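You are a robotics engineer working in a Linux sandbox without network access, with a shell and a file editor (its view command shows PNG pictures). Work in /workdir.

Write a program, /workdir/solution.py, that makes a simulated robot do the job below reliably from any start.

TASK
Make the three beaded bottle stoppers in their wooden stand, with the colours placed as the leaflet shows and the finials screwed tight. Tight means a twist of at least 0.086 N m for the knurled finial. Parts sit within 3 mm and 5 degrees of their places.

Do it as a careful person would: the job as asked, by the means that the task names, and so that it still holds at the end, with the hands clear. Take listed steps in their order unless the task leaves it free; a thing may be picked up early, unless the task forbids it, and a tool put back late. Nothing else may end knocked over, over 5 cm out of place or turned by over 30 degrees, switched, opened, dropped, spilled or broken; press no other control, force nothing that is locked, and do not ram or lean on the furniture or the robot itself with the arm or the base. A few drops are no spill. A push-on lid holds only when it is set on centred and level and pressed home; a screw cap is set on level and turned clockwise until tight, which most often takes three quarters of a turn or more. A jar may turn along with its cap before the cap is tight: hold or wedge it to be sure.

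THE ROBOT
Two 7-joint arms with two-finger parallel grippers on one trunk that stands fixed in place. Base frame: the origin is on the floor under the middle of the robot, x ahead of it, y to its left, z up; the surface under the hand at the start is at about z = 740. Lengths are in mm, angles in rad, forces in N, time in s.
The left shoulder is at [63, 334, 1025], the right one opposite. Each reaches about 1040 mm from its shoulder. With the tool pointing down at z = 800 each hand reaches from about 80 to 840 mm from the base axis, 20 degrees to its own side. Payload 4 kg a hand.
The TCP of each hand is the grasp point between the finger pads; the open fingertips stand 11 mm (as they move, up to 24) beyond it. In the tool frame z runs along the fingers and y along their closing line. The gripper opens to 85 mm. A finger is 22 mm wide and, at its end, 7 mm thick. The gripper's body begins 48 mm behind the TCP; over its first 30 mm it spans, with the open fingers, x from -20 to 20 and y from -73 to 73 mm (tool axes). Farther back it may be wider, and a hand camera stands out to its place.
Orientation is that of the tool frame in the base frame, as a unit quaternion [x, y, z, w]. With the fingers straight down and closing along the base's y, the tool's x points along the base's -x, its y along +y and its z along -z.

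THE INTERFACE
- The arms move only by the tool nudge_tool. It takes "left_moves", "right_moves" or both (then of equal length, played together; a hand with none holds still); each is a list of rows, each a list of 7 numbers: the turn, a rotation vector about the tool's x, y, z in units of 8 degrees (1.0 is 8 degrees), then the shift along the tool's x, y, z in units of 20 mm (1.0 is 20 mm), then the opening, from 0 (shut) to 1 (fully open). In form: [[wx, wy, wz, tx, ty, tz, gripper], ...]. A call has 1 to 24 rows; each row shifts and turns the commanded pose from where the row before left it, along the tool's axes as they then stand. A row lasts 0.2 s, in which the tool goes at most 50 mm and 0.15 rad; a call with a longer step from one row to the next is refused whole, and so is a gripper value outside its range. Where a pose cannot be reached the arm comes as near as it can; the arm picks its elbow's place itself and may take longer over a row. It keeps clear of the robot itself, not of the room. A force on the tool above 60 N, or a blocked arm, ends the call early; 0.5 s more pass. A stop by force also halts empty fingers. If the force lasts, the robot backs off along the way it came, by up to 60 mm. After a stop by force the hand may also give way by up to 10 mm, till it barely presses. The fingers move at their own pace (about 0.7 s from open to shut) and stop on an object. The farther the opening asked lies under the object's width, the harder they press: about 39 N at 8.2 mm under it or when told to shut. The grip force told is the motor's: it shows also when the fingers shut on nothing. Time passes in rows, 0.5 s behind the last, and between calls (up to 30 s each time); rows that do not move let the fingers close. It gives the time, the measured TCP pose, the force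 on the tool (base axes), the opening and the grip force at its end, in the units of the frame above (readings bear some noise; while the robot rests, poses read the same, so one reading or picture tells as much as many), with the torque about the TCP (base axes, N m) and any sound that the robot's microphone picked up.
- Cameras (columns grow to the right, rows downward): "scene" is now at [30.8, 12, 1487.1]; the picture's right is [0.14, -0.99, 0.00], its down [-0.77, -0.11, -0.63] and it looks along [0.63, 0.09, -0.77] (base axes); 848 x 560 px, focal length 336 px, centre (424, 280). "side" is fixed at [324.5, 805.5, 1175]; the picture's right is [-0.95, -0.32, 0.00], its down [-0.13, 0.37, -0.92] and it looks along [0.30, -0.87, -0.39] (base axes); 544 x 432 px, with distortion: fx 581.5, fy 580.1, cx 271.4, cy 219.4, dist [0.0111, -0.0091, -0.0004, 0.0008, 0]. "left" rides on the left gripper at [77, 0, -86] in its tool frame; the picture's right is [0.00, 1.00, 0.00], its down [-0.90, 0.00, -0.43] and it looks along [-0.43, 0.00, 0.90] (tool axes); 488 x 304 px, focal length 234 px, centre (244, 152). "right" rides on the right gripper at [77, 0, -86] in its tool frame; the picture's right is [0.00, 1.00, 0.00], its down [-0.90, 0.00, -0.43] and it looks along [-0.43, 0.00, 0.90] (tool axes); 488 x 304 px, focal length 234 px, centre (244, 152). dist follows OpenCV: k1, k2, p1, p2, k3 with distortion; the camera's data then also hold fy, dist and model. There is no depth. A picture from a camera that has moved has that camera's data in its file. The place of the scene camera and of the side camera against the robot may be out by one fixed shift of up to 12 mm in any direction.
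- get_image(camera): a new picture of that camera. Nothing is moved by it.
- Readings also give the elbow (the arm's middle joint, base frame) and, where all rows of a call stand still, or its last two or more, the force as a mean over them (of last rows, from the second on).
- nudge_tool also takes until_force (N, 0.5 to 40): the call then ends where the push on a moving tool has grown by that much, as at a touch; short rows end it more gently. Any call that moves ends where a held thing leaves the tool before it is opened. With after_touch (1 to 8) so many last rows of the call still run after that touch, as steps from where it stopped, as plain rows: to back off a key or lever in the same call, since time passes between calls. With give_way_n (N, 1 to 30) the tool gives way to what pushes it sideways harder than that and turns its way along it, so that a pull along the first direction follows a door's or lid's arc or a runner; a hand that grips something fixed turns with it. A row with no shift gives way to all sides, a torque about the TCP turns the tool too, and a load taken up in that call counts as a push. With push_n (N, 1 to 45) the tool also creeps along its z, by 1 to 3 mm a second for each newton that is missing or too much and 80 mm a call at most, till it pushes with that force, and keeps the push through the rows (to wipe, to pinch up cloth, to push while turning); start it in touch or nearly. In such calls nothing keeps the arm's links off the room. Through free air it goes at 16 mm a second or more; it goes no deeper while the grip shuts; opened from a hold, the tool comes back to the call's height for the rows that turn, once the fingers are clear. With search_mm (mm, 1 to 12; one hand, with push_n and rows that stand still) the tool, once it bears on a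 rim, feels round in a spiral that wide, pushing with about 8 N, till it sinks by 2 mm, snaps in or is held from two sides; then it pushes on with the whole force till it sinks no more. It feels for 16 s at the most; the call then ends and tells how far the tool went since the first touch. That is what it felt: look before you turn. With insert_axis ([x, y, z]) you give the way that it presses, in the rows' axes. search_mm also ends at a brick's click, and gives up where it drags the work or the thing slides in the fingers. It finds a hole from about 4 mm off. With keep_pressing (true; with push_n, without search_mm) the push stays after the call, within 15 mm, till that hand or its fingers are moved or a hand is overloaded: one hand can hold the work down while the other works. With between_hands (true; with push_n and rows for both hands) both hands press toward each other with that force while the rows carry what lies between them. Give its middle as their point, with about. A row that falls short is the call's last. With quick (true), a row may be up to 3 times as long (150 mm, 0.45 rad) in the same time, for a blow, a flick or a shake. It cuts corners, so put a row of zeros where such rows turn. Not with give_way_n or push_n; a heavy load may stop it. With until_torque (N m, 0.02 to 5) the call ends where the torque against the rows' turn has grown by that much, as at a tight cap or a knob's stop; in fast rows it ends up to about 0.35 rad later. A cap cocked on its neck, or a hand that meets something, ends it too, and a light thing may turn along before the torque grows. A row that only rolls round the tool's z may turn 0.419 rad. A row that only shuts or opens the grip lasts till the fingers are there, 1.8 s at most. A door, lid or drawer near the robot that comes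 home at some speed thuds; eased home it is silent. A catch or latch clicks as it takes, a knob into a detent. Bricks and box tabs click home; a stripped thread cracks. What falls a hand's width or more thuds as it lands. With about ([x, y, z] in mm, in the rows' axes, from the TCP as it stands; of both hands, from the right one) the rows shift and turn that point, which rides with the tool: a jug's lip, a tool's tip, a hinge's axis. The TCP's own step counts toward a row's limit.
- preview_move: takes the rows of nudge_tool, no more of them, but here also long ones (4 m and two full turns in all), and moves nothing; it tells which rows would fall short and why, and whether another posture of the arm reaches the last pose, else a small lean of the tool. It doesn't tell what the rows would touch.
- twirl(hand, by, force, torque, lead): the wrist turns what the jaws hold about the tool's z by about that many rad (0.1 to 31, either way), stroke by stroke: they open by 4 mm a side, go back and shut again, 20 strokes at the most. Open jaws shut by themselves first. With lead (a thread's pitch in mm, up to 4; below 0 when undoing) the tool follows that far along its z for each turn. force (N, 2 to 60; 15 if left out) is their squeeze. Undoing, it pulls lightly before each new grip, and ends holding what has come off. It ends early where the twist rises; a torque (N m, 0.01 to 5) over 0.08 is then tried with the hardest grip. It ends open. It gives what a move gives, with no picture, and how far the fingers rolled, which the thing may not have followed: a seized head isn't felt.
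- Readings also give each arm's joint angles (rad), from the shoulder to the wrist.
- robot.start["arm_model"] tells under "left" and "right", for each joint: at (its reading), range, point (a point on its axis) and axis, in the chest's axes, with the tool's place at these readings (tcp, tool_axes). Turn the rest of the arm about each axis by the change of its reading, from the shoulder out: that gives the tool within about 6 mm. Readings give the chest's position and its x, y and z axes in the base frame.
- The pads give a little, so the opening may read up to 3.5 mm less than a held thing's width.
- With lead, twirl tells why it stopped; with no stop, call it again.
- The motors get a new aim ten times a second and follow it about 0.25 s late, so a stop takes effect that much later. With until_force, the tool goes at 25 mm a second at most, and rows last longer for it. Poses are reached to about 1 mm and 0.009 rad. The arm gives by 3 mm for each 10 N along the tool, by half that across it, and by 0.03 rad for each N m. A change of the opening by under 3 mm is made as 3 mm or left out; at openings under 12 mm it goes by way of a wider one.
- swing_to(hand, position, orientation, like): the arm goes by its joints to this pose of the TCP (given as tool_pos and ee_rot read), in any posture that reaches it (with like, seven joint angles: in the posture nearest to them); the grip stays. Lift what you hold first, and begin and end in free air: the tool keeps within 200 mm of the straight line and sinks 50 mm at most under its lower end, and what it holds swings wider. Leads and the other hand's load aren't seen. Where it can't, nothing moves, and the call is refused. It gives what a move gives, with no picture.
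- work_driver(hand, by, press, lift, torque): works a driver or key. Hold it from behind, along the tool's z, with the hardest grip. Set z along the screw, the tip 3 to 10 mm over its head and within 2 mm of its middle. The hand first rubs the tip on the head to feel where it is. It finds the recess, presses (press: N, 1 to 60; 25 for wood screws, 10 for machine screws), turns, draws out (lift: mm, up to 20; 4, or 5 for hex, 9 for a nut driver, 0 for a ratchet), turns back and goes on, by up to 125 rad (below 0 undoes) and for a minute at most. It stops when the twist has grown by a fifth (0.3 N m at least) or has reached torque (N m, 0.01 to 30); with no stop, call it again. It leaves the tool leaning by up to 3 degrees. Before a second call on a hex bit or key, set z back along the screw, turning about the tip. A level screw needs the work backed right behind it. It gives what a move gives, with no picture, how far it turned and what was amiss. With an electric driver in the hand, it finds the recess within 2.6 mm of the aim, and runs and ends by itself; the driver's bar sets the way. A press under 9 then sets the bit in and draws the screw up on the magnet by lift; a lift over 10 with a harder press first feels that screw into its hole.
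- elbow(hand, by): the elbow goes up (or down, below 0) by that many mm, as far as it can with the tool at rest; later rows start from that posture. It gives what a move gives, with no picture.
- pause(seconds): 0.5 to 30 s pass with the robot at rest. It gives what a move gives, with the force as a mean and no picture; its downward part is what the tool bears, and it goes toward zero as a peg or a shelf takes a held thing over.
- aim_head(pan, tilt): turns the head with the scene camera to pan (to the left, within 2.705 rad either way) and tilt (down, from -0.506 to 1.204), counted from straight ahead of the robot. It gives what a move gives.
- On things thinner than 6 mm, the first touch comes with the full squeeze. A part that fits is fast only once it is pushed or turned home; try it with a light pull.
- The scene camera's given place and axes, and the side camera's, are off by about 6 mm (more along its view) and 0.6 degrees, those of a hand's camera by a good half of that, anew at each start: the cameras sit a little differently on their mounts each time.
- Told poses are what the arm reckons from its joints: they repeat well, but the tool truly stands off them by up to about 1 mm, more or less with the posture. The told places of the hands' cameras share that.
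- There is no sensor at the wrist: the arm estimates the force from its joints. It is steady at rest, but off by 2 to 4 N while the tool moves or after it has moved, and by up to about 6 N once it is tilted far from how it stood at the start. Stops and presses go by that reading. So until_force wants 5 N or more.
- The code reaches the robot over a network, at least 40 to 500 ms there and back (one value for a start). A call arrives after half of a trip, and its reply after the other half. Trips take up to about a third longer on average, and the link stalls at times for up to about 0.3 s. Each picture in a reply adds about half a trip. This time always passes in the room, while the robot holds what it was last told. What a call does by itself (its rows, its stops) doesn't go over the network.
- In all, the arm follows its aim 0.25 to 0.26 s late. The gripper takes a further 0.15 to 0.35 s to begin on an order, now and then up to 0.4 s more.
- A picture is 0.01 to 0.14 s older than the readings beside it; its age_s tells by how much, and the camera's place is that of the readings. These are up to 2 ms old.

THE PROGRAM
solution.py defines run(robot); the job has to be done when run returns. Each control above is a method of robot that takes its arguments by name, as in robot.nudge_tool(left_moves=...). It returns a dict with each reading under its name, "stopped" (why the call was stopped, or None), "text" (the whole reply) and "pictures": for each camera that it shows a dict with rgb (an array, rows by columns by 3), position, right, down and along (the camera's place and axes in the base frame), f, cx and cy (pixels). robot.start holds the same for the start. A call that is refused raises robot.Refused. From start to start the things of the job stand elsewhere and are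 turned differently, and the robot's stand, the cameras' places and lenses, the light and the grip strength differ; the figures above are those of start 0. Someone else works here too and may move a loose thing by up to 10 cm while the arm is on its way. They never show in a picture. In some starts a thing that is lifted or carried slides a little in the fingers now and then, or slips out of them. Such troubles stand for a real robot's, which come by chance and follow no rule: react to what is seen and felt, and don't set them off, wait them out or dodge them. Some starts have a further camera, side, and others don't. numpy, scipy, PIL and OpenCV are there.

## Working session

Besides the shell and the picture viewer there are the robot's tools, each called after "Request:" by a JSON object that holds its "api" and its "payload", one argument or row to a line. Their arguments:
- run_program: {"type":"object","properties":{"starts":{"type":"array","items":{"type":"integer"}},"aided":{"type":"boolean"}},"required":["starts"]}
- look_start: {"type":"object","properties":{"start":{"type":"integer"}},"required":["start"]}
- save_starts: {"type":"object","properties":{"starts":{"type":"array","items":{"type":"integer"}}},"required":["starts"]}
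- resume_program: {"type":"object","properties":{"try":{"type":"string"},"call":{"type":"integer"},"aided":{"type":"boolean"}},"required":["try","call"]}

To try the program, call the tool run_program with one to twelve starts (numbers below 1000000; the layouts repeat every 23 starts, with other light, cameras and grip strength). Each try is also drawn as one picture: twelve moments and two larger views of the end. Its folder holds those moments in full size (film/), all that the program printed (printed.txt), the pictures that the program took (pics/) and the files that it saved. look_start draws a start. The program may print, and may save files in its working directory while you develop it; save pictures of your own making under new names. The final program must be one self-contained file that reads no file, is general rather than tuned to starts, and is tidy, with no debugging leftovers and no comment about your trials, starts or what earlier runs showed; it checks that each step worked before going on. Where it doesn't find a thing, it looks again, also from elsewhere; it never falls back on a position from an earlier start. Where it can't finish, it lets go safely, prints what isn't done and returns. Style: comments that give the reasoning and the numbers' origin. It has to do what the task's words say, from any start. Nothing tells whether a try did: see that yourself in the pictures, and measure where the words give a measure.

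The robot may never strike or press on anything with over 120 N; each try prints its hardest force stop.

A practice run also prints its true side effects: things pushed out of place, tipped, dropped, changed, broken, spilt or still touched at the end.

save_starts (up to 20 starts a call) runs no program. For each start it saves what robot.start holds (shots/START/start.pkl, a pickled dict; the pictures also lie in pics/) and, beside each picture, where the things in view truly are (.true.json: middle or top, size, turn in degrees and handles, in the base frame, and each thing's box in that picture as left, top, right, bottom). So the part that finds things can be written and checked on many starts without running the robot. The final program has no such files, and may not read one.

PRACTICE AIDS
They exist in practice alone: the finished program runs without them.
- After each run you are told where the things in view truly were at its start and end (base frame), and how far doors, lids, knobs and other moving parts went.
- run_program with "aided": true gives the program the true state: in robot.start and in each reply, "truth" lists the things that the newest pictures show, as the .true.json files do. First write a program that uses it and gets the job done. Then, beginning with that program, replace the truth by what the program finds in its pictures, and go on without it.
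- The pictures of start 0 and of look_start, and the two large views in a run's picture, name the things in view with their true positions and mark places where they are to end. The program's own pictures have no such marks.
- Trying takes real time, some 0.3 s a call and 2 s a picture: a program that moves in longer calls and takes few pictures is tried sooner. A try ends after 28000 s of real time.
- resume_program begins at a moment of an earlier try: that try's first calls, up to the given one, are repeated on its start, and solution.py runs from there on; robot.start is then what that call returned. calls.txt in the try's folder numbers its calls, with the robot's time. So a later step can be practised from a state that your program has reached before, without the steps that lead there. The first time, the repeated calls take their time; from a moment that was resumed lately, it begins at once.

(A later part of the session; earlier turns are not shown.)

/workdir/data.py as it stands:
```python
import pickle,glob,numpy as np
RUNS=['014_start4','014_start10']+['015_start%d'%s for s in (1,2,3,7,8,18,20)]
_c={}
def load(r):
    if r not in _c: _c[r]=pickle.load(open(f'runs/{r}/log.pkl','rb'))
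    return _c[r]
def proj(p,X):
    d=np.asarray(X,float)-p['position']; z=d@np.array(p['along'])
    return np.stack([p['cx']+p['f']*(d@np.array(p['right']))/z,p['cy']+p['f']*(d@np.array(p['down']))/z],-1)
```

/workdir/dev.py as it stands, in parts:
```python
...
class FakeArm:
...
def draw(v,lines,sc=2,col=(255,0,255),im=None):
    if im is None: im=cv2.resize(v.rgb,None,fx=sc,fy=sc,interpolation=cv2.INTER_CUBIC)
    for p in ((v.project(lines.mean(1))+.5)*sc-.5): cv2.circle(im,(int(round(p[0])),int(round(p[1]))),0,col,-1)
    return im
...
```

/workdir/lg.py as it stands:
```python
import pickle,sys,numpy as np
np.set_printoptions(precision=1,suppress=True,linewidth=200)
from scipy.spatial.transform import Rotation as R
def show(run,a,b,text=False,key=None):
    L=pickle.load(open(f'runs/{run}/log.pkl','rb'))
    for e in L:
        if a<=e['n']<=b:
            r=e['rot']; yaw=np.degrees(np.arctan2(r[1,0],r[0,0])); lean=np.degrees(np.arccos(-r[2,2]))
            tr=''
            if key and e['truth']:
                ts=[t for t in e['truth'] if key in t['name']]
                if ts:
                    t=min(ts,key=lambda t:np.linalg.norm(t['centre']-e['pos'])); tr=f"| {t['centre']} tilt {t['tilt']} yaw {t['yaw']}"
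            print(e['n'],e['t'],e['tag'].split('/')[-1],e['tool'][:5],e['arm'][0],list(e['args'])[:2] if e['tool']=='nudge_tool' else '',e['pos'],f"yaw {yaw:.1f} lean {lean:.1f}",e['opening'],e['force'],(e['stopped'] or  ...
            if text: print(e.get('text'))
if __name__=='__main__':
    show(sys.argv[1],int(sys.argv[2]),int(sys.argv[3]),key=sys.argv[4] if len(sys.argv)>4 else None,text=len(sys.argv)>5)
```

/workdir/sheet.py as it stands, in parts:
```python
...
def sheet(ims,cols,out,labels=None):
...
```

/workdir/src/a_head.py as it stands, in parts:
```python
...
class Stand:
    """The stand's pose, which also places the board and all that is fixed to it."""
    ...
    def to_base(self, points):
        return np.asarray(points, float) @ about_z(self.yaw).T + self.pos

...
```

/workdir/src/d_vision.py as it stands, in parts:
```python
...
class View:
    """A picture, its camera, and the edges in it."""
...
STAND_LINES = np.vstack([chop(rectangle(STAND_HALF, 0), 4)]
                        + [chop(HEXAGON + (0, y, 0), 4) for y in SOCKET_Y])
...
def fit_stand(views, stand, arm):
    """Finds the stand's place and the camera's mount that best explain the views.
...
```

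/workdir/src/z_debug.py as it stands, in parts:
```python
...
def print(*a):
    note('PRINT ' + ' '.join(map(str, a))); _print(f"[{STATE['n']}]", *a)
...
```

Request:
{"api": "run_program", "payload": {
  "starts": [1,2,3,4,5,7,8,10,18,20],
  "aided": true
}}

```text
start 1: the program ran to its end; ended at 1355 s after 448 calls; force stops 0; side effects: none; picture: runs/017_start1/film.png
truly, at the start (base frame, mm): stopper blank middle [753.0, 105.0, 810.0], turned -90.0 degrees; white disc bead middle [613.0, 180.0, 766.0], turned -90.0 degrees; blue swirl bead middle [753.0, -127.0, 767.0], turned 82.0 degrees; stopper blank middle [683.0, 105.0, 810.0], turned -90.0 degrees; yellow disc bead middle [753.0, 180.0, 766.0], turned -90.0 degrees; green swirl bead middle [572.0, -49.0, 767.0], turned 127.0 degrees; stopper blank middle [613.0, 105.0, 810.0], turned -90.0 degrees; purple disc bead middle [683.0, 180.0, 766.0], turned -90.0 degrees; orange swirl bead middle [777.0, -13.0, 767.0], turned -154.0 degrees; knurled finial middle [649.0, -422.0, 751.0], turned 9.0 degrees; knurled finial middle [740.0, -345.0, 764.0], turned 172.0 degrees; knurled finial middle [546.0, -154.0, 764.0], turned -121.0 degrees; stopper stand middle [663.0, -60.0, 781.0], turned -90.0 degrees; stopper board middle [663.0, -60.0, 769.0], turned -90.0 degrees
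truly, at the end (base frame, mm): stopper blank middle [663.0, 8.0, 812.0], turned -89.0 degrees; white disc bead middle [664.0, 9.0, 824.0], turned -60.0 degrees; blue swirl bead middle [663.0, 8.0, 843.0], turned 113.0 degrees; stopper blank middle [663.0, -59.0, 812.0], turned -88.0 degrees; yellow disc bead middle [663.0, -59.0, 824.0], turned -178.0 degrees; green swirl bead middle [663.0, -59.0, 843.0], turned 128.0 degrees; stopper blank middle [663.0, -127.0, 812.0], turned -89.0 degrees; purple disc bead middle [663.0, -127.0, 824.0], turned -105.0 degrees; orange swirl bead middle [663.0, -127.0, 843.0], turned -169.0 degrees; knurled finial middle [663.0, -127.0, 866.0], turned 10.0 degrees; knurled finial middle [663.0, -59.0, 866.0], turned 170.0 degrees; knurled finial middle [663.0, 8.0, 866.0], turned -121.0 degrees
[447] The three stoppers are built and tight.

start 2: the program ran to its end; ended at 1366 s after 425 calls; force stops 0; side effects: none; picture: runs/017_start2/film.png
truly, at the start (base frame, mm): stopper blank middle [753.0, 105.0, 810.0], turned -90.0 degrees; white disc bead middle [613.0, 180.0, 766.0], turned -90.0 degrees; blue swirl bead middle [793.0, -62.0, 767.0], turned -49.0 degrees; stopper blank middle [683.0, 105.0, 810.0], turned -90.0 degrees; yellow disc bead middle [753.0, 180.0, 766.0], turned -90.0 degrees; green swirl bead middle [612.0, -419.0, 753.0], turned 156.0 degrees; stopper blank middle [613.0, 105.0, 810.0], turned -90.0 degrees; purple disc bead middle [683.0, 180.0, 766.0], turned -90.0 degrees; orange swirl bead middle [742.0, -151.0, 767.0], turned -131.0 degrees; knurled finial middle [635.0, -259.0, 764.0], turned -86.0 degrees; knurled finial middle [760.0, -422.0, 750.0], turned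 0.0 degrees; knurled finial middle [548.0, -85.0, 764.0], turned 66.0 degrees; stopper stand middle [663.0, -60.0, 781.0], turned -90.0 degrees; stopper board middle [663.0, -60.0, 769.0], turned -90.0 degrees
truly, at the end (base frame, mm): stopper blank middle [663.0, 8.0, 812.0], turned -89.0 degrees; white disc bead middle [663.0, 8.0, 824.0], turned -59.0 degrees; blue swirl bead middle [663.0, 8.0, 843.0], turned -47.0 degrees; stopper blank middle [662.0, -60.0, 812.0], turned -90.0 degrees; yellow disc bead middle [662.0, -60.0, 824.0], turned -104.0 degrees; green swirl bead middle [663.0, -59.0, 843.0], turned 173.0 degrees; stopper blank middle [663.0, -128.0, 812.0], turned -89.0 degrees; purple disc bead middle [663.0, -127.0, 824.0], turned -104.0 degrees; orange swirl bead middle [662.0, -127.0, 843.0], turned -113.0 degrees; knurled finial middle [662.0, -60.0, 866.0], turned -64.0 degrees; knurled finial middle [663.0, -128.0, 866.0], turned 76.0 degrees; knurled finial middle [663.0, 8.0, 866.0], turned 72.0 degrees
[424] The three stoppers are built and tight.

start 3: the program ran to its end; ended at 1336 s after 436 calls; force stops 0; side effects: none; picture: runs/017_start3/film.png
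truly, at the start (base frame, mm): stopper blank middle [703.0, 255.0, 810.0], turned -90.0 degrees; white disc bead middle [563.0, 330.0, 766.0], turned -90.0 degrees; blue swirl bead middle [743.0, 192.0, 767.0], turned 81.0 degrees; stopper blank middle [633.0, 255.0, 810.0], turned -90.0 degrees; yellow disc bead middle [703.0, 330.0, 766.0], turned -90.0 degrees; green swirl bead middle [519.0, -161.0, 767.0], turned 98.0 degrees; stopper blank middle [563.0, 255.0, 810.0], turned -90.0 degrees; purple disc bead middle [633.0, 330.0, 766.0], turned -90.0 degrees; orange swirl bead middle [751.0, -96.0, 767.0], turned 18.0 degrees; knurled finial middle [824.0, -185.0, 750.0], turned -90.0 degrees; knurled finial middle [723.0, -152.0, 764.0], turned 93.0 degrees; knurled finial middle [492.0, -61.0, 764.0], turned -79.0 degrees; stopper stand middle [613.0, 90.0, 781.0], turned -90.0 degrees; stopper board middle [613.0, 90.0, 769.0], turned -90.0 degrees
truly, at the end (base frame, mm): stopper blank middle [613.0, 158.0, 812.0], turned -88.0 degrees; white disc bead middle [614.0, 158.0, 824.0], turned -44.0 degrees; blue swirl bead middle [613.0, 158.0, 843.0], turned 83.0 degrees; stopper blank middle [613.0, 91.0, 812.0], turned -89.0 degrees; yellow disc bead middle [613.0, 90.0, 824.0], turned -61.0 degrees; green swirl bead middle [613.0, 91.0, 843.0], turned 114.0 degrees; stopper blank middle [613.0, 23.0, 812.0], turned -90.0 degrees; purple disc bead middle [613.0, 23.0, 824.0], turned -60.0 degrees; orange swirl bead middle [613.0, 23.0, 843.0], turned 33.0 degrees; knurled finial middle [613.0, 23.0, 866.0], turned 152.0 degrees; knurled finial middle [613.0, 91.0, 866.0], turned 96.0 degrees; knurled finial middle [613.0, 158.0, 866.0], turned -59.0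 degrees
[404] the part left the fingers
[435] The three stoppers are built and tight.

start 4: the program ran to its end; ended at 1326 s after 463 calls; force stops 0; side effects: none; picture: runs/017_start4/film.png
truly, at the start (base frame, mm): stopper blank middle [753.0, 205.0, 810.0], turned -90.0 degrees; white disc bead middle [613.0, 280.0, 766.0], turned -90.0 degrees; blue swirl bead middle [738.0, 142.0, 767.0], turned 69.0 degrees; stopper blank middle [683.0, 205.0, 810.0], turned -90.0 degrees; yellow disc bead middle [753.0, 280.0, 766.0], turned -90.0 degrees; green swirl bead middle [540.0, -130.0, 767.0], turned 81.0 degrees; stopper blank middle [613.0, 205.0, 810.0], turned -90.0 degrees; purple disc bead middle [683.0, 280.0, 766.0], turned -90.0 degrees; orange swirl bead middle [658.0, -157.0, 767.0], turned 101.0 degrees; knurled finial middle [867.0, -241.0, 751.0], turned -74.0 degrees; knurled finial middle [655.0, -207.0, 764.0], turned 29.0 degrees; knurled finial middle [547.0, -233.0, 764.0], turned 138.0 degrees; stopper stand middle [663.0, 40.0, 781.0], turned -90.0 degrees; stopper board middle [663.0, 40.0, 769.0], turned -90.0 degrees
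truly, at the end (base frame, mm): stopper blank middle [663.0, 108.0, 812.0], turned -88.0 degrees; white disc bead middle [663.0, 108.0, 824.0], turned -58.0 degrees; blue swirl bead middle [663.0, 108.0, 843.0], turned 163.0 degrees; stopper blank middle [663.0, 40.0, 812.0], turned -90.0 degrees; yellow disc bead middle [664.0, 40.0, 824.0], turned -60.0 degrees; green swirl bead middle [664.0, 40.0, 843.0], turned 97.0 degrees; stopper blank middle [663.0, -28.0, 812.0], turned -89.0 degrees; purple disc bead middle [663.0, -27.0, 824.0], turned -120.0 degrees; orange swirl bead middle [664.0, -27.0, 843.0], turned 87.0 degrees; knurled finial middle [663.0, 40.0, 866.0], turned 51.0 degrees; knurled finial middle [663.0, 108.0, 866.0], turned 60.0 degrees; knurled finial middle [663.0, -28.0, 866.0], turned 139.0 degrees
[462] The three stoppers are built and tight.

start 5: the program ran to its end; ended at 1315 s after 397 calls; force stops 0; side effects: none; picture: runs/017_start5/film.png
truly, at the start (base frame, mm): stopper blank middle [703.0, 205.0, 810.0], turned -90.0 degrees; white disc bead middle [563.0, 280.0, 766.0], turned -90.0 degrees; blue swirl bead middle [688.0, 146.0, 767.0], turned -161.0 degrees; stopper blank middle [633.0, 205.0, 810.0], turned -90.0 degrees; yellow disc bead middle [703.0, 280.0, 766.0], turned -90.0 degrees; green swirl bead middle [488.0, -244.0, 767.0], turned -90.0 degrees; stopper blank middle [563.0, 205.0, 810.0], turned -90.0 degrees; purple disc bead middle [633.0, 280.0, 766.0], turned -90.0 degrees; orange swirl bead middle [741.0, 117.0, 767.0], turned -97.0 degrees; knurled finial middle [680.0, -189.0, 764.0], turned 15.0 degrees; knurled finial middle [753.0, -218.0, 764.0], turned -121.0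 degrees; knurled finial middle [540.0, 31.0, 764.0], turned 71.0 degrees; stopper stand middle [613.0, 40.0, 781.0], turned -90.0 degrees; stopper board middle [613.0, 40.0, 769.0], turned -90.0 degrees
truly, at the end (base frame, mm): stopper blank middle [613.0, 108.0, 812.0], turned -88.0 degrees; white disc bead middle [613.0, 107.0, 824.0], turned -59.0 degrees; blue swirl bead middle [613.0, 107.0, 843.0], turned -155.0 degrees; stopper blank middle [613.0, 40.0, 812.0], turned -92.0 degrees; yellow disc bead middle [612.0, 41.0, 824.0], turned -63.0 degrees; green swirl bead middle [613.0, 40.0, 843.0], turned -77.0 degrees; stopper blank middle [612.0, -28.0, 812.0], turned -90.0 degrees; purple disc bead middle [612.0, -29.0, 824.0], turned -59.0 degrees; orange swirl bead middle [612.0, -29.0, 843.0], turned -109.0 degrees; knurled finial middle [613.0, 40.0, 866.0], turned 21.0 degrees; knurled finial middle [612.0, -28.0, 866.0], turned -113.0 degrees; knurled finial middle [613.0, 108.0, 866.0], turned -159.0 degrees
[396] The three stoppers are built and tight.

start 7: the program ran to its end; ended at 1530 s after 479 calls; force stops 0; side effects: none; picture: runs/017_start7/film.png
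truly, at the start (base frame, mm): stopper blank middle [703.0, 255.0, 810.0], turned -90.0 degrees; white disc bead middle [563.0, 330.0, 766.0], turned -90.0 degrees; blue swirl bead middle [752.0, -18.0, 767.0], turned -18.0 degrees; stopper blank middle [633.0, 255.0, 810.0], turned -90.0 degrees; yellow disc bead middle [703.0, 330.0, 766.0], turned -90.0 degrees; green swirl bead middle [529.0, -189.0, 767.0], turned -85.0 degrees; stopper blank middle [563.0, 255.0, 810.0], turned -90.0 degrees; purple disc bead middle [633.0, 330.0, 766.0], turned -90.0 degrees; orange swirl bead middle [688.0, 98.0, 767.0], turned 71.0 degrees; knurled finial middle [822.0, -217.0, 750.0], turned -91.0 degrees; knurled finial middle [591.0, -194.0, 764.0], turned 159.0 degrees; knurled finial middle [543.0, 163.0, 764.0], turned -162.0 degrees; stopper stand middle [613.0, 90.0, 781.0], turned -90.0 degrees; stopper board middle [613.0, 90.0, 769.0], turned -90.0 degrees
truly, at the end (base frame, mm): stopper blank middle [613.0, 158.0, 812.0], turned -90.0 degrees; white disc bead middle [614.0, 158.0, 824.0], turned -46.0 degrees; blue swirl bead middle [614.0, 158.0, 843.0], turned -6.0 degrees; stopper blank middle [613.0, 90.0, 812.0], turned -88.0 degrees; yellow disc bead middle [613.0, 90.0, 824.0], turned -56.0 degrees; green swirl bead middle [614.0, 90.0, 843.0], turned -64.0 degrees; stopper blank middle [613.0, 22.0, 812.0], turned -91.0 degrees; purple disc bead middle [613.0, 22.0, 824.0], turned -62.0 degrees; orange swirl bead middle [612.0, 22.0, 843.0], turned 40.0 degrees; knurled finial middle [613.0, 22.0, 866.0], turned 69.0 degrees; knurled finial middle [613.0, 90.0, 866.0], turned -160.0 degrees; knurled finial middle [613.0, 158.0, 866.0], turned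 -18.0 degrees
[478] The three stoppers are built and tight.

start 8: the program ran to its end; ended at 1419 s after 435 calls; force stops 0; side effects: none; picture: runs/017_start8/film.png
truly, at the start (base frame, mm): stopper blank middle [753.0, 255.0, 810.0], turned -90.0 degrees; white disc bead middle [613.0, 330.0, 766.0], turned -90.0 degrees; blue swirl bead middle [703.0, -55.0, 767.0], turned 77.0 degrees; stopper blank middle [683.0, 255.0, 810.0], turned -90.0 degrees; yellow disc bead middle [753.0, 330.0, 766.0], turned -90.0 degrees; green swirl bead middle [567.0, -236.0, 753.0], turned 169.0 degrees; stopper blank middle [613.0, 255.0, 810.0], turned -90.0 degrees; purple disc bead middle [683.0, 330.0, 766.0], turned -90.0 degrees; orange swirl bead middle [744.0, -113.0, 767.0], turned -23.0 degrees; knurled finial middle [656.0, -266.0, 750.0], turned 0.0 degrees; knurled finial middle [772.0, -232.0, 750.0], turned 43.0 degrees; knurled finial middle [519.0, -19.0, 764.0], turned -178.0 degrees; stopper stand middle [663.0, 90.0, 781.0], turned -90.0 degrees
truly, at the end (base frame, mm): stopper blank middle [663.0, 159.0, 812.0], turned -89.0 degrees; white disc bead middle [663.0, 159.0, 824.0], turned -45.0 degrees; blue swirl bead middle [662.0, 159.0, 843.0], turned 63.0 degrees; stopper blank middle [663.0, 91.0, 812.0], turned -91.0 degrees; yellow disc bead middle [664.0, 91.0, 824.0], turned -63.0 degrees; green swirl bead middle [664.0, 91.0, 843.0], turned -70.0 degrees; stopper blank middle [663.0, 23.0, 812.0], turned -91.0 degrees; purple disc bead middle [664.0, 23.0, 824.0], turned -62.0 degrees; orange swirl bead middle [663.0, 23.0, 843.0], turned -25.0 degrees; knurled finial middle [663.0, 23.0, 866.0], turned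 27.0 degrees; knurled finial middle [663.0, 91.0, 866.0], turned 3.0 degrees; knurled finial middle [663.0, 159.0, 866.0], turned -170.0 degrees
[434] The three stoppers are built and tight.

start 10: the program ran to its end; ended at 297 s after 110 calls; force stops 0; side effects: none; picture: runs/017_start10/film.png
truly, at the start (base frame, mm): stopper blank middle [753.0, 155.0, 810.0], turned -90.0 degrees; white disc bead middle [613.0, 230.0, 766.0], turned -90.0 degrees; blue swirl bead middle [738.0, -109.0, 767.0], turned -13.0 degrees; stopper blank middle [683.0, 155.0, 810.0], turned -90.0 degrees; yellow disc bead middle [753.0, 230.0, 766.0], turned -90.0 degrees; green swirl bead middle [567.0, -17.0, 767.0], turned -86.0 degrees; stopper blank middle [613.0, 155.0, 810.0], turned -90.0 degrees; purple disc bead middle [683.0, 230.0, 766.0], turned -90.0 degrees; orange swirl bead middle [775.0, 105.0, 767.0], turned 84.0 degrees; knurled finial middle [783.0, -240.0, 764.0], turned -37.0 degrees; knurled finial middle [756.0, -358.0, 750.0], turned -145.0 degrees; knurled finial middle [561.0, -206.0, 764.0], turned 112.0 degrees; stopper stand middle [663.0, -10.0, 781.0], turned -90.0 degrees; stopper board middle [663.0, -10.0, 769.0], turned -90.0 degrees
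truly, at the end (base frame, mm): stopper blank middle [753.0, 155.0, 810.0], turned -90.0 degrees; white disc bead middle [613.0, 230.0, 766.0], turned -90.0 degrees; blue swirl bead middle [738.0, -109.0, 767.0], turned -13.0 degrees; stopper blank middle [683.0, 155.0, 810.0], turned -90.0 degrees; yellow disc bead middle [753.0, 230.0, 766.0], turned -90.0 degrees; green swirl bead middle [567.0, -17.0, 767.0], turned -86.0 degrees; stopper blank middle [613.0, 155.0, 810.0], turned -90.0 degrees; purple disc bead middle [683.0, 230.0, 766.0], turned -90.0 degrees; orange swirl bead middle [775.0, 105.0, 767.0], turned 84.0 degrees; knurled finial middle [783.0, -240.0, 764.0], turned -38.0 degrees; knurled finial middle [756.0, -358.0, 750.0], turned -145.0 degrees; knurled finial middle [561.0, -206.0, 764.0], turned 112.0 degrees
[37] the right camera does not see the stand where the head did
[73] the right camera does not see the stand where the head did
[109] the right camera does not see the stand where the head did
[110] Not finished: the stand was not found. Not fitted: steel blank, steel blank, steel blank.

start 18: the program ran to its end; ended at 1383 s after 490 calls; force stops 0; side effects: none; picture: runs/017_start18/film.png
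truly, at the start (base frame, mm): stopper blank middle [753.0, 205.0, 810.0], turned -90.0 degrees; white disc bead middle [613.0, 280.0, 766.0], turned -90.0 degrees; blue swirl bead middle [786.0, -22.0, 767.0], turned -31.0 degrees; stopper blank middle [683.0, 205.0, 810.0], turned -90.0 degrees; yellow disc bead middle [753.0, 280.0, 766.0], turned -90.0 degrees; green swirl bead middle [619.0, -263.0, 767.0], turned -83.0 degrees; stopper blank middle [613.0, 205.0, 810.0], turned -90.0 degrees; purple disc bead middle [683.0, 280.0, 766.0], turned -90.0 degrees; orange swirl bead middle [773.0, 64.0, 767.0], turned -66.0 degrees; knurled finial middle [797.0, -314.0, 750.0], turned -1.0 degrees; knurled finial middle [678.0, -226.0, 764.0], turned 2.0 degrees; knurled finial middle [525.0, -132.0, 764.0], turned -47.0 degrees; stopper stand middle [663.0, 40.0, 781.0], turned -90.0 degrees; stopper board middle [663.0, 40.0, 769.0], turned -90.0 degrees
truly, at the end (base frame, mm): stopper blank middle [663.0, 108.0, 812.0], turned -89.0 degrees; white disc bead middle [663.0, 107.0, 824.0], turned -61.0 degrees; blue swirl bead middle [664.0, 108.0, 843.0], turned -30.0 degrees; stopper blank middle [663.0, 40.0, 812.0], turned -89.0 degrees; yellow disc bead middle [663.0, 40.0, 824.0], turned -54.0 degrees; green swirl bead middle [663.0, 40.0, 843.0], turned -68.0 degrees; stopper blank middle [662.0, -28.0, 812.0], turned -88.0 degrees; purple disc bead middle [663.0, -28.0, 824.0], turned 3.0 degrees; orange swirl bead middle [662.0, -28.0, 843.0], turned -62.0 degrees; knurled finial middle [662.0, -28.0, 866.0], turned 26.0 degrees; knurled finial middle [663.0, 40.0, 866.0], turned 34.0 degrees; knurled finial middle [663.0, 108.0, 866.0], turned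 -43.0 degrees
[409] the part left the fingers
[489] The three stoppers are built and tight.

start 20: the program ran to its end; ended at 1048 s after 591 calls; force stops 0; side effects: none; picture: runs/017_start20/film.png
truly, at the start (base frame, mm): stopper blank middle [703.0, 105.0, 810.0], turned -90.0 degrees; white disc bead middle [563.0, 180.0, 766.0], turned -90.0 degrees; blue swirl bead middle [624.0, -200.0, 767.0], turned 83.0 degrees; stopper blank middle [633.0, 105.0, 810.0], turned -90.0 degrees; yellow disc bead middle [703.0, 180.0, 766.0], turned -90.0 degrees; green swirl bead middle [510.0, -265.0, 767.0], turned -2.0 degrees; stopper blank middle [563.0, 105.0, 810.0], turned -90.0 degrees; purple disc bead middle [633.0, 180.0, 766.0], turned -90.0 degrees; orange swirl bead middle [713.0, -172.0, 767.0], turned -73.0 degrees; knurled finial middle [641.0, -426.0, 750.0], turned 176.0 degrees; knurled finial middle [748.0, -365.0, 764.0], turned 121.0 degrees; knurled finial middle [512.0, -312.0, 764.0], turned -76.0 degrees; stopper stand middle [613.0, -60.0, 781.0], turned -90.0 degrees; stopper board middle [613.0, -60.0, 769.0], turned -90.0 degrees
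truly, at the end (base frame, mm): stopper blank middle [612.0, 8.0, 812.0], turned -90.0 degrees; white disc bead middle [612.0, 8.0, 824.0], turned -61.0 degrees; blue swirl bead middle [612.0, 8.0, 843.0], turned 7.0 degrees; stopper blank middle [612.0, -60.0, 812.0], turned -90.0 degrees; yellow disc bead middle [612.0, -60.0, 824.0], turned -77.0 degrees; green swirl bead middle [612.0, -59.0, 843.0], turned -21.0 degrees; stopper blank middle [613.0, -127.0, 812.0], turned -90.0 degrees; purple disc bead middle [613.0, -127.0, 824.0], turned -106.0 degrees; orange swirl bead middle [613.0, -127.0, 843.0], turned -73.0 degrees; knurled finial middle [641.0, -426.0, 750.0], turned 176.0 degrees; knurled finial middle [748.0, -365.0, 764.0], turned 121.0 degrees; knurled finial middle [497.0, -325.0, 764.0], turned -78.0 degrees
[308] the part left the fingers
[324] no steel finial at [ 545. -205.  763.]
[353] no steel finial at [ 524. -247.  763.]
[396] the right arm did not get where it was sent
[422] the right arm did not get where it was sent
[445] the right arm did not get where it was sent
[469] the right arm did not get where it was sent
[491] the right arm did not get where it was sent
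[515] the right arm did not get where it was sent
[538] the right arm did not get where it was sent
[561] the right arm did not get where it was sent
[583] the right arm did not get where it was sent
[590] Not finished: the steel finial could not be fitted. Not fitted: steel finial, steel finial, steel finial.
```

```bash
cd /workdir; tail -qn1 runs/017_*/notes.txt; cat runs/017_start10/notes.txt | cut -c1-200; awk -F'[][]' '$2>=296 && $2<=425' runs/017_start20/notes.txt | cut -c1-220; python3 lg.py 017_start20 303 312 finial;  python3 lg.py 017_start20 390 398 finial
```

```text
[448] real 1580 s, robot 1355.1
[110] real 272 s, robot 297.4
[490] real 1601 s, robot 1383.1
[425] real 1506 s, robot 1365.3
[591] real 895 s, robot 1048.0
[436] real 1544 s, robot 1335.5
[463] real 1533 s, robot 1325.8
[397] real 1557 s, robot 1314.4
[479] real 1680 s, robot 1529.4
[435] real 1556 s, robot 1418.8
[20] calibrated left [661.6  -9.  806.8] -0.05 mount [0.6 1.4 3.8] [0.08 0.06 0.  ]
[37] PRINT the right camera does not see the stand where the head did
[56] calibrated left [661.5  -9.1 807. ] 0.02 mount [0.5 1.8 3.3] [0.02 0.04 0.05]
[73] PRINT the right camera does not see the stand where the head did
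[92] calibrated left [661.5  -9.  807.1] -0.11 mount [0.4 2.1 3.4] [-0.1   0.03 -0.08]
[109] PRINT the right camera does not see the stand where the head did
[110] PRINT Not finished: the stand was not found. Not fitted: steel blank, steel blank, steel blank.
[110] real 272 s, robot 297.4
[299]    like inspect 0.53 0.70 0.73
[299] inspect right steel finial [ 510.9 -309.9  762.8] ax [0. 0. 1.] err [-1.1  2.1 -1.2] tilt 0
[299] move right fits True pitch 0->0 spread 18 hold [ 0.   0.  16.8] to [612.    9.7 881.6]
[302]    like pick 0.52
[304] picked steel finial opening 20.6 load [ 0.5  0.  16.6]
[306]   nudge_tool {} -> stopped in row 5 (right hand): the held thing left the tool; the commanded pose is now the measured one pos [ 544.8 -204.5  842. ] rolled None open 0.0
[308] PRINT the part left the fingers
[324]    like inspect 0.18 0.12 0.27 0.09 0.36
[324] PRINT no steel finial at [ 545. -205.  763.]
[342] survey steel finial [ 524. -247.]; steel finial [ 747. -364.]; steel finial [ 641. -419.]
[353]    like inspect 0.03 0.04 0.10 0.06 0.10
[353] PRINT no steel finial at [ 524. -247.  763.]
[381] survey steel finial [ 499. -331.]; steel finial [ 639. -423.]; steel finial [ 747. -364.]
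[388]    like inspect 0.53 0.66 0.66
[388] inspect right steel finial [ 496.9 -328.9  762.8] ax [0. 0. 1.] err [-0.1  2.1 -1.2] tilt 0
[388] move right fits True pitch 0->0 spread 18 hold [ 0.   0.  16.8] to [612.    9.7 881.6]
[391]    like pick 0.50
[393] picked steel finial opening 20.3 load [ 0.4 -0.  17.3]
[396] PRINT the right arm did not get where it was sent
[404] set down off [-0.1 -0.6 -0. ] stop False
[413]    like inspect 0.48 0.64 0.66
[413] inspect right steel finial [ 496.5 -328.8  762.8] ax [0. 0. 1.] err [-0.5  1.2 -1.2] tilt 0
[413] move right fits True pitch 0->0 spread 18 hold [ 0.   0.  16.8] to [612.    9.7 881.6]
[416]    like pick 0.51
[418] picked steel finial opening 20.3 load [ 0.   0.  16.1]
[422] PRINT the right arm did not get where it was sent
303 534.4 pick nudge r ['until_force'] [ 510.6 -309.8  779.4] yaw 0.1 lean 0.2 38.8 [1.7, 1.7, 2.5]  | [512.0, -312.0, 764.0] tilt 0 yaw -76.0
304 535.8 pick nudge r [] [ 510.3 -309.9  779.4] yaw 0.1 lean 0.3 20.6 [0.9, 0.5, 2.2]  | [512.0, -310.0, 764.0] tilt 1 yaw -76.0
305 536.8 set_down nudge r [] [ 509.9 -309.7  790.9] yaw 0.1 lean 0.2 20.6 [1.0, 0.2, -1.9]  | [512.0, -310.0, 776.0] tilt 1 yaw -76.0
306 538.3 set_down nudge r [] [ 544.8 -204.5  842. ] yaw 9.6 lean 0.4 0.0 [-0.3, 0.3, 1.1] stopped in row 5 (right hand): the held thing left the tool; the commanded pose is now the measured one | [529.0, -248.0, 764.0] tilt 0 yaw -72.0
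307 539.6  nudge r [] [ 544.9 -204.8  841.8] yaw 9.6 lean 0.4 11.9 [-0.1, 0.3, 1.2]  | [529.0, -248.0, 764.0] tilt 0 yaw -72.0
308 540.8  nudge r [] [ 544.8 -204.9  872.1] yaw 9.6 lean 0.4 11.9 [1.1, -0.4, 0.4]  | [529.0, -248.0, 764.0] tilt 0 yaw -72.0
309 542.4 inspect nudge r [] [ 545.3 -204.9  807.6] yaw 15.1 lean 0.3 85.0 [0.8, -0.1, 0.0]  | [529.0, -248.0, 764.0] tilt 0 yaw -72.0
310 None inspect get_i r  [ 545.3 -204.9  807.6] yaw 15.1 lean 0.3 85.0 None  | [529.0, -248.0, 764.0] tilt 0 yaw -72.0
311 545.0 inspect nudge r [] [ 545.2 -204.5  829.8] yaw -13.6 lean 0.3 85.0 [1.0, 1.0, -0.3]  | [529.0, -248.0, 764.0] tilt 0 yaw -72.0
312 546.8 inspect nudge r [] [ 545.4 -204.   830. ] yaw -55.5 lean 0.5 85.0 [1.5, 0.7, 1.1]  | [529.0, -248.0, 764.0] tilt 0 yaw -72.0
390 690.5 pick nudge r [] [ 497.1 -329.   808.9] yaw 0.1 lean 0.2 39.2 [-1.6, 3.1, 0.8]  | [497.0, -331.0, 764.0] tilt 0 yaw -79.0
391 None pick get_i r  [ 497.1 -329.   808.9] yaw 0.1 lean 0.2 39.2 None  | [497.0, -331.0, 764.0] tilt 0 yaw -79.0
392 693.4 pick nudge r ['until_force'] [ 496.6 -328.9  780.3] yaw -0.2 lean 0.1 39.2 [1.2, 1.9, 1.5]  | [497.0, -331.0, 764.0] tilt 0 yaw -79.0
393 694.9 pick nudge r [] [ 496.4 -328.9  780.1] yaw -0.2 lean 0.2 20.3 [1.0, 2.0, 1.5]  | [497.0, -330.0, 764.0] tilt 0 yaw -79.0
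394 695.8 set_down nudge r [] [ 496.4 -328.8  792.9] yaw -0.1 lean 0.3 20.3 [0.1, 2.0, -1.9]  | [497.0, -330.0, 777.0] tilt 0 yaw -79.0
395 698.9 set_down nudge r [] [587.1 -66.4 898.1] yaw 23.1 lean 0.3 20.3 [0.1, 0.7, 3.1]  | [588.0, -67.0, 882.0] tilt 0 yaw -56.0
396 699.7 set_down nudge r [] [587.3 -66.3 898.2] yaw 23.1 lean 0.3 20.3 [0.5, 1.6, 1.8]  | [588.0, -67.0, 882.0] tilt 0 yaw -56.0
397 700.9 set_down nudge r [] [ 569.2 -119.2  882. ] yaw 18.5 lean 0.5 20.3 [1.3, 3.2, 0.7]  | [570.0, -120.0, 866.0] tilt 0 yaw -60.0
398 703.1 set_down nudge r [] [ 495.7 -328.   792.8] yaw -0.0 lean 0.3 20.3 [-0.4, 2.8, 0.1]  | [496.0, -329.0, 777.0] tilt 0 yaw -79.0
```

```bash
cd /workdir && python3 - <<'E'
import pickle
L=pickle.load(open('/workdir/runs/017_start20/log.pkl','rb'))
for n in (394,395,396,397):
    print(n,[l for l in L[n-1]['text'].split('\n') if not l.startswith(('left_','chest','head'))])
E
python3 lg.py 017_start20 338 346 finial; python3 lg.py 017_start20 419 423 finial; ls runs/017_start10/pics | sed -n 1,60p | grep right.png | tr '\n' ' '; python3 lg.py 017_start10 20 37
```

```text
394 ['t: 695.8', 'right_tool_pos: [496.4, -328.8, 792.9]', 'right_ee_rot: [1.0, -0.001, 0.002, 0.001]', 'right_wrist_force: [0.1, 2.0, -1.9]', 'right_wrist_torque: [-0.32, 0.19, 0.04]', 'right_opening: 20.3', 'right_grasp_force: 28.3', 'right_joint angles: [2.456, -0.942, 2.084, 1.904, 1.033, 0.967, -0.881]', 'right_elbow: [329.8, -532.0, 1276.0]', "right joints allow a turn about the tool's z of: [2.967, -4.189]"]
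395 ['t: 698.9', 'right_tool_pos: [587.1, -66.4, 898.1]', 'right_ee_rot: [0.98, 0.2, 0.002, -0.001]', 'right_wrist_force: [0.1, 0.7, 3.1]', 'right_wrist_torque: [-0.09, 0.21, 0.18]', 'right_opening: 20.3', 'right_grasp_force: 28.2', 'right_joint angles: [3.06, -1.222, 1.614, 1.201, 1.232, 1.651, -0.721]', 'right_elbow: [453.0, -351.0, 1175.0]', 'right hand out of reach, approached as far as the arm can: row 11 (row 11: joint 1 at its end (1 is at the shoulder); short by 5.0 mm and 0.0 rad)', "right joints allow a turn about the tool's z of: [2.269, -3.665]"]
396 ['t: 699.7', 'right_tool_pos: [587.3, -66.3, 898.2]', 'right_ee_rot: [0.98, 0.2, 0.003, 0.0]', 'right_wrist_force: [0.5, 1.6, 1.8]', 'right_wrist_torque: [-0.23, 0.15, 0.08]', 'right_opening: 20.3', 'right_grasp_force: 27.8', 'right_joint angles: [3.061, -1.199, 1.658, 1.197, 1.196, 1.625, -0.707]', 'right_elbow: [449.1, -349.1, 1184.0]', 'right hand out of reach, approached as far as the arm can: row 1 (row 1: joint 1 at its end (1 is at the shoulder); short by 26.0 mm and 0.035 rad)', "right joints allow a turn about the tool's z of: [2.269, -3.665]"]
397 ['t: 700.9', 'right_tool_pos: [569.2, -119.2, 882.0]', 'right_ee_rot: [0.987, 0.161, 0.001, -0.004]', 'right_wrist_force: [1.3, 3.2, 0.7]', 'right_wrist_torque: [-0.44, 0.3, 0.06]', 'right_opening: 20.3', 'right_grasp_force: 27.8', 'right_joint angles: [2.906, -1.192, 1.646, 1.391, 1.182, 1.56, -0.817]', 'right_elbow: [441.0, -408.8, 1185.9]', "right joints allow a turn about the tool's z of: [2.443, -3.84]"]
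338 None survey get_i r  [ 669.4 -171.   947. ] yaw -0.2 lean 25.5 85.0 None  | [529.0, -248.0, 764.0] tilt 0 yaw -72.0
339 594.4 survey nudge r [] [ 698.7 -370.5  946.9] yaw 0.2 lean 25.5 85.0 [0.7, 2.0, 1.3]  | [748.0, -365.0, 764.0] tilt 0 yaw 121.0
340 None survey get_i r  [ 698.7 -370.5  946.9] yaw 0.2 lean 25.5 85.0 None  | [748.0, -365.0, 764.0] tilt 0 yaw 121.0
341 596.2 survey nudge r [] [ 518.9 -371.4  946.5] yaw 0.1 lean 25.7 85.0 [0.2, 2.3, 1.1]  | [529.0, -248.0, 764.0] tilt 0 yaw -72.0
342 None survey get_i r  [ 518.9 -371.4  946.5] yaw 0.1 lean 25.7 85.0 None  | [529.0, -248.0, 764.0] tilt 0 yaw -72.0
343 599.2 inspect nudge r [] [ 523.8 -248.   809. ] yaw 10.3 lean 0.5 85.0 [-1.4, 0.8, 1.0]  | [497.0, -331.0, 764.0] tilt 0 yaw -79.0
344 None inspect get_i r  [ 523.8 -248.   809. ] yaw 10.3 lean 0.5 85.0 None  | [497.0, -331.0, 764.0] tilt 0 yaw -79.0
345 605.0 inspect nudge r [] [ 522.7 -245.4  806.5] yaw -109.0 lean 0.1 85.0 [0.8, 0.7, 4.2]  | [497.0, -331.0, 764.0] tilt 0 yaw -79.0
346 None inspect get_i r  [ 522.7 -245.4  806.5] yaw -109.0 lean 0.1 85.0 None  | [497.0, -331.0, 764.0] tilt 0 yaw -79.0
419 737.9 set_down nudge r [] [ 496.3 -328.4  791.5] yaw -0.1 lean 0.4 20.3 [2.4, 1.9, -0.3]  | [497.0, -329.0, 777.0] tilt 0 yaw -79.0
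420 740.4 set_down nudge r [] [ 569.7 -114.7  882.3] yaw 19.2 lean 0.2 20.3 [0.9, 1.3, 1.2]  | [570.0, -115.0, 867.0] tilt 1 yaw -60.0
421 741.4 set_down nudge r [] [586.5 -65.3 898.8] yaw 23.1 lean 0.2 20.3 [0.7, 1.3, -0.6]  | [587.0, -66.0, 884.0] tilt 1 yaw -56.0
422 742.2 set_down nudge r [] [586.9 -65.7 899.1] yaw 23.0 lean 0.3 20.3 [0.8, 2.3, 0.2]  | [587.0, -66.0, 884.0] tilt 1 yaw -56.0
423 743.6 set_down nudge r [] [ 568.9 -118.4  882.4] yaw 18.8 lean 0.6 20.3 [0.7, 0.4, 1.3]  | [569.0, -119.0, 868.0] tilt 1 yaw -60.0
000_right.png 032_right.png 035_right.png 039_right.png 046_right.png 048_right.png 051_right.png 079_right.png 082_right.png 085_right.png 091_right.png 094_right.png 096_right.png 20 None calibrate get_i l  [633.7 -57.6 868.6] yaw 101.7 lean 28.2 85.2 None  
21 66.8 calibrate nudge l [] [ 330.9  399.1 1060.1] yaw 0.3 lean 0.4 85.2 [-0.4, 0.0, 0.1]  
22 70.0 calibrate nudge r [] [629.9  37.8 961.1] yaw 33.1 lean 13.6 85.2 [-3.3, 2.3, 0.1]  
23 None calibrate get_i r  [629.9  37.8 961.1] yaw 33.1 lean 13.6 85.2 None  
24 75.1 calibrate nudge r [] [595.6 -45.3 949.2] yaw -107.9 lean 28.5 85.2 [-0.8, 2.2, -0.5]  
25 None calibrate get_i r  [595.6 -45.3 949.2] yaw -107.9 lean 28.5 85.2 None  
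26 80.8 calibrate nudge r [] [616.  -76.9 957.6] yaw 60.2 lean 18.8 85.2 [-2.4, 2.0, -0.4]  
27 83.8 calibrate nudge r [] [626.9 -92.8 962.9] yaw 142.9 lean 13.8 85.2 [-1.1, 2.9, -1.8]  
28 None calibrate get_i r  [626.9 -92.8 962.9] yaw 142.9 lean 13.8 85.2 None  
29 88.5 calibrate nudge r [] [657.  -52.5 851.3] yaw 22.5 lean 0.2 0.0 [-0.1, 2.7, 1.1]  
30 91.5 calibrate nudge r ['until_force'] [656.6 -53.4 832.5] yaw 22.7 lean 0.1 0.0 [-0.4, 3.1, 2.2] stopped in row 13 (right hand): the force on the tool changed by as much as was asked; the commanded pose now lies on the row's line, as far along as  
31 92.7 calibrate nudge r [] [656.8 -53.5 862.7] yaw 22.7 lean 0.3 0.0 [-3.3, 1.6, -1.1]  
32 95.5 calibrate nudge r [] [644.3  39.6 875.2] yaw -47.8 lean 13.9 85.2 [-1.2, 1.2, 0.1]  
33 None calibrate get_i r  [644.3  39.6 875.2] yaw -47.8 lean 13.9 85.2 None  
34 98.5 calibrate nudge r [] [657.2 -18.2 878. ] yaw 28.4 lean 0.1 85.2 [-1.4, 2.0, -0.2]  
35 None calibrate get_i r  [657.2 -18.2 878. ] yaw 28.4 lean 0.1 85.2 None  
36 101.6 calibrate nudge r [] [657.4 -87.2 877.8] yaw 102.3 lean 0.1 85.2 [-3.0, 1.8, -1.8]  
37 None calibrate get_i r  [657.4 -87.2 877.8] yaw 102.3 lean 0.1 85.2 None  
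```

```bash
cd /workdir && cat > rl.py <<'E'
from dev import *
import glob,pickle,os
def run_log(run):
    L=pickle.load(open(f'runs/{run}/log.pkl','rb'))
    files=sorted(f for f in glob.glob(f'runs/{run}/pics/*.png') if not os.path.basename(f).startswith('000'))
    pics=[e for e in L if 'pic' in e]
    files=files[-len(pics):] if len(files)>=len(pics) else files
    for e,f in zip(pics,files):
        e['file']=f
    return L
def view_of(e,arm=None):
    a=arm or FakeArm()
    if arm is None: a.mount=e['mount']
    a.pos,a.rot,a.opening=e['pos'],e['rot'],e['opening']
    return View(dict(e['pic'],rgb=cv2.imread(e['file'])[...,::-1].copy()),None if e['cam']=='scene' else a)
def runs(pat): return sorted((os.path.basename(r) for r in glob.glob('runs/'+pat)),key=lambda r:(r[:3],int(r.split('start')[1])))
E
cat > y1.py <<'E'
from rl import *
L=run_log('017_start10')
E=[e for e in L if 'pic' in e and e['arm']=='right' and e['n']<=37]
print([(e['n'],e['file'][-13:]) for e in E], E[0]['stand'],E[3]['stand'],E[3]['mount'])
a=FakeArm(); V=[view_of(e,a) for e in E]
s0=Stand(*E[0]['stand'])
s1,q=fit_stand(V[:3],s0,a); print(s1.pos,q,a.mount)
ims=[draw(v,s1.to_base(STAND_LINES),1) for v in V]
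s2,q=fit_stand(V,Stand(*E[3]['stand']),a); print(s2.pos,q,a.mount)
sheet(ims,3,'v/a.png')
import json
for r in runs('01[67]_*'):
    L=run_log(r); out=r
    for n in ('left','right'):
        J=np.array([e['joints'] for e in L[3:] if e['arm']==n and e['joints']])
        out+=f" | {n} j1 {J[:,0].min():.1f} {J[:,0].max():.1f} j2 {J[:,1].min():.1f} j3 {J[:,2].min():.1f} {J[:,2].max():.1f} j5 {J[:,4].min():.1f} {J[:,4].max():.1f} j7 {J[:,6].min():.1f} {J[:,6].max():.1f}"
    print(out, sum('out of reach' in e.get('text','') for e in L))
E
python3 y1.py
```

```text
[(23, '032_right.png'), (25, '035_right.png'), (28, '039_right.png'), (33, '046_right.png'), (35, '048_right.png'), (37, '051_right.png')] (array([661.63,  -9.01, 806.81]), -0.0008105800696930404) (array([657.71, -19.07, 808.21]), -0.002461155404822944) [ 0.25 -1.06  0.79 -0.    0.    0.  ]
[657.71 -19.07 806.81] 0.4523809523809524 [ 0.25 -1.06  0.79 -0.    0.    0.  ]
[657.2   -3.11 808.21] 0.28015873015873016 [-0.75 -1.08 -2.41  0.    0.    0.  ]
016_start0 | left j1 -0.3 0.8 j2 -0.1 j3 -0.8 0.6 j5 -0.5 0.7 j7 -2.1 2.9 | right j1 -0.7 1.0 j2 -0.1 j3 -0.6 0.5 j5 -0.5 0.7 j7 -2.8 2.0 0
016_start13 | left j1 -0.1 0.9 j2 -0.1 j3 -0.6 0.5 j5 -0.6 0.5 j7 -2.0 2.3 | right j1 -0.8 0.8 j2 -0.1 j3 -0.9 0.6 j5 -0.5 0.8 j7 -2.8 2.1 0
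017_start1 | left j1 -0.1 0.9 j2 -0.1 j3 -0.6 0.5 j5 -0.5 0.6 j7 -2.2 2.7 | right j1 -0.8 1.1 j2 -0.1 j3 -1.0 0.6 j5 -0.6 1.0 j7 -2.8 2.2 0
017_start2 | left j1 -0.1 0.8 j2 -0.1 j3 -0.6 0.4 j5 -0.4 0.6 j7 -2.0 2.7 | right j1 -0.7 1.2 j2 -0.1 j3 -0.9 0.8 j5 -0.7 0.8 j7 -2.9 2.2 0
017_start3 | left j1 -0.2 0.9 j2 -0.1 j3 -0.8 0.6 j5 -0.5 0.7 j7 -2.1 2.9 | right j1 -0.5 1.3 j2 -0.1 j3 -1.0 0.5 j5 -0.4 1.0 j7 -2.8 1.9 0
017_start4 | left j1 -0.1 1.1 j2 -0.1 j3 -0.7 0.7 j5 -0.6 0.7 j7 -2.2 2.8 | right j1 -0.7 1.4 j2 -0.3 j3 -0.9 1.2 j5 -1.2 0.8 j7 -2.9 2.4 0
017_start5 | left j1 -0.1 0.8 j2 -0.1 j3 -0.8 0.5 j5 -0.5 0.7 j7 -2.1 2.9 | right j1 -0.6 0.9 j2 -0.1 j3 -0.7 0.6 j5 -0.5 0.7 j7 -2.9 2.0 0
017_start7 | left j1 -0.2 1.7 j2 -0.1 j3 -0.9 0.7 j5 -0.4 1.0 j7 -2.2 2.9 | right j1 -1.1 0.9 j2 -0.1 j3 -0.9 0.4 j5 -0.4 0.9 j7 -2.1 1.9 0
017_start8 | left j1 -0.1 1.0 j2 -0.1 j3 -0.7 0.7 j5 -0.7 0.7 j7 -2.1 2.9 | right j1 -0.7 0.8 j2 -0.1 j3 -0.8 0.6 j5 -0.6 0.7 j7 -2.1 2.0 0
017_start10 | left j1 0.1 0.9 j2 -0.1 j3 -0.6 0.6 j5 -0.8 0.4 j7 -2.0 2.3 | right j1 -0.5 0.8 j2 -0.1 j3 -0.9 0.5 j5 -0.5 0.7 j7 -2.2 1.8 0
017_start18 | left j1 -0.2 1.0 j2 -0.1 j3 -0.7 0.5 j5 -0.6 0.7 j7 -2.2 2.9 | right j1 -0.6 0.9 j2 -0.1 j3 -1.2 0.4 j5 -0.5 1.1 j7 -2.8 2.0 0
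017_start20 | left j1 -0.5 0.9 j2 -0.1 j3 -0.6 0.5 j5 -0.7 0.7 j7 -2.3 2.2 | right j1 -1.4 3.1 j2 -1.4 j3 -1.2 2.6 j5 -0.3 1.4 j7 -3.1 2.1 14
```

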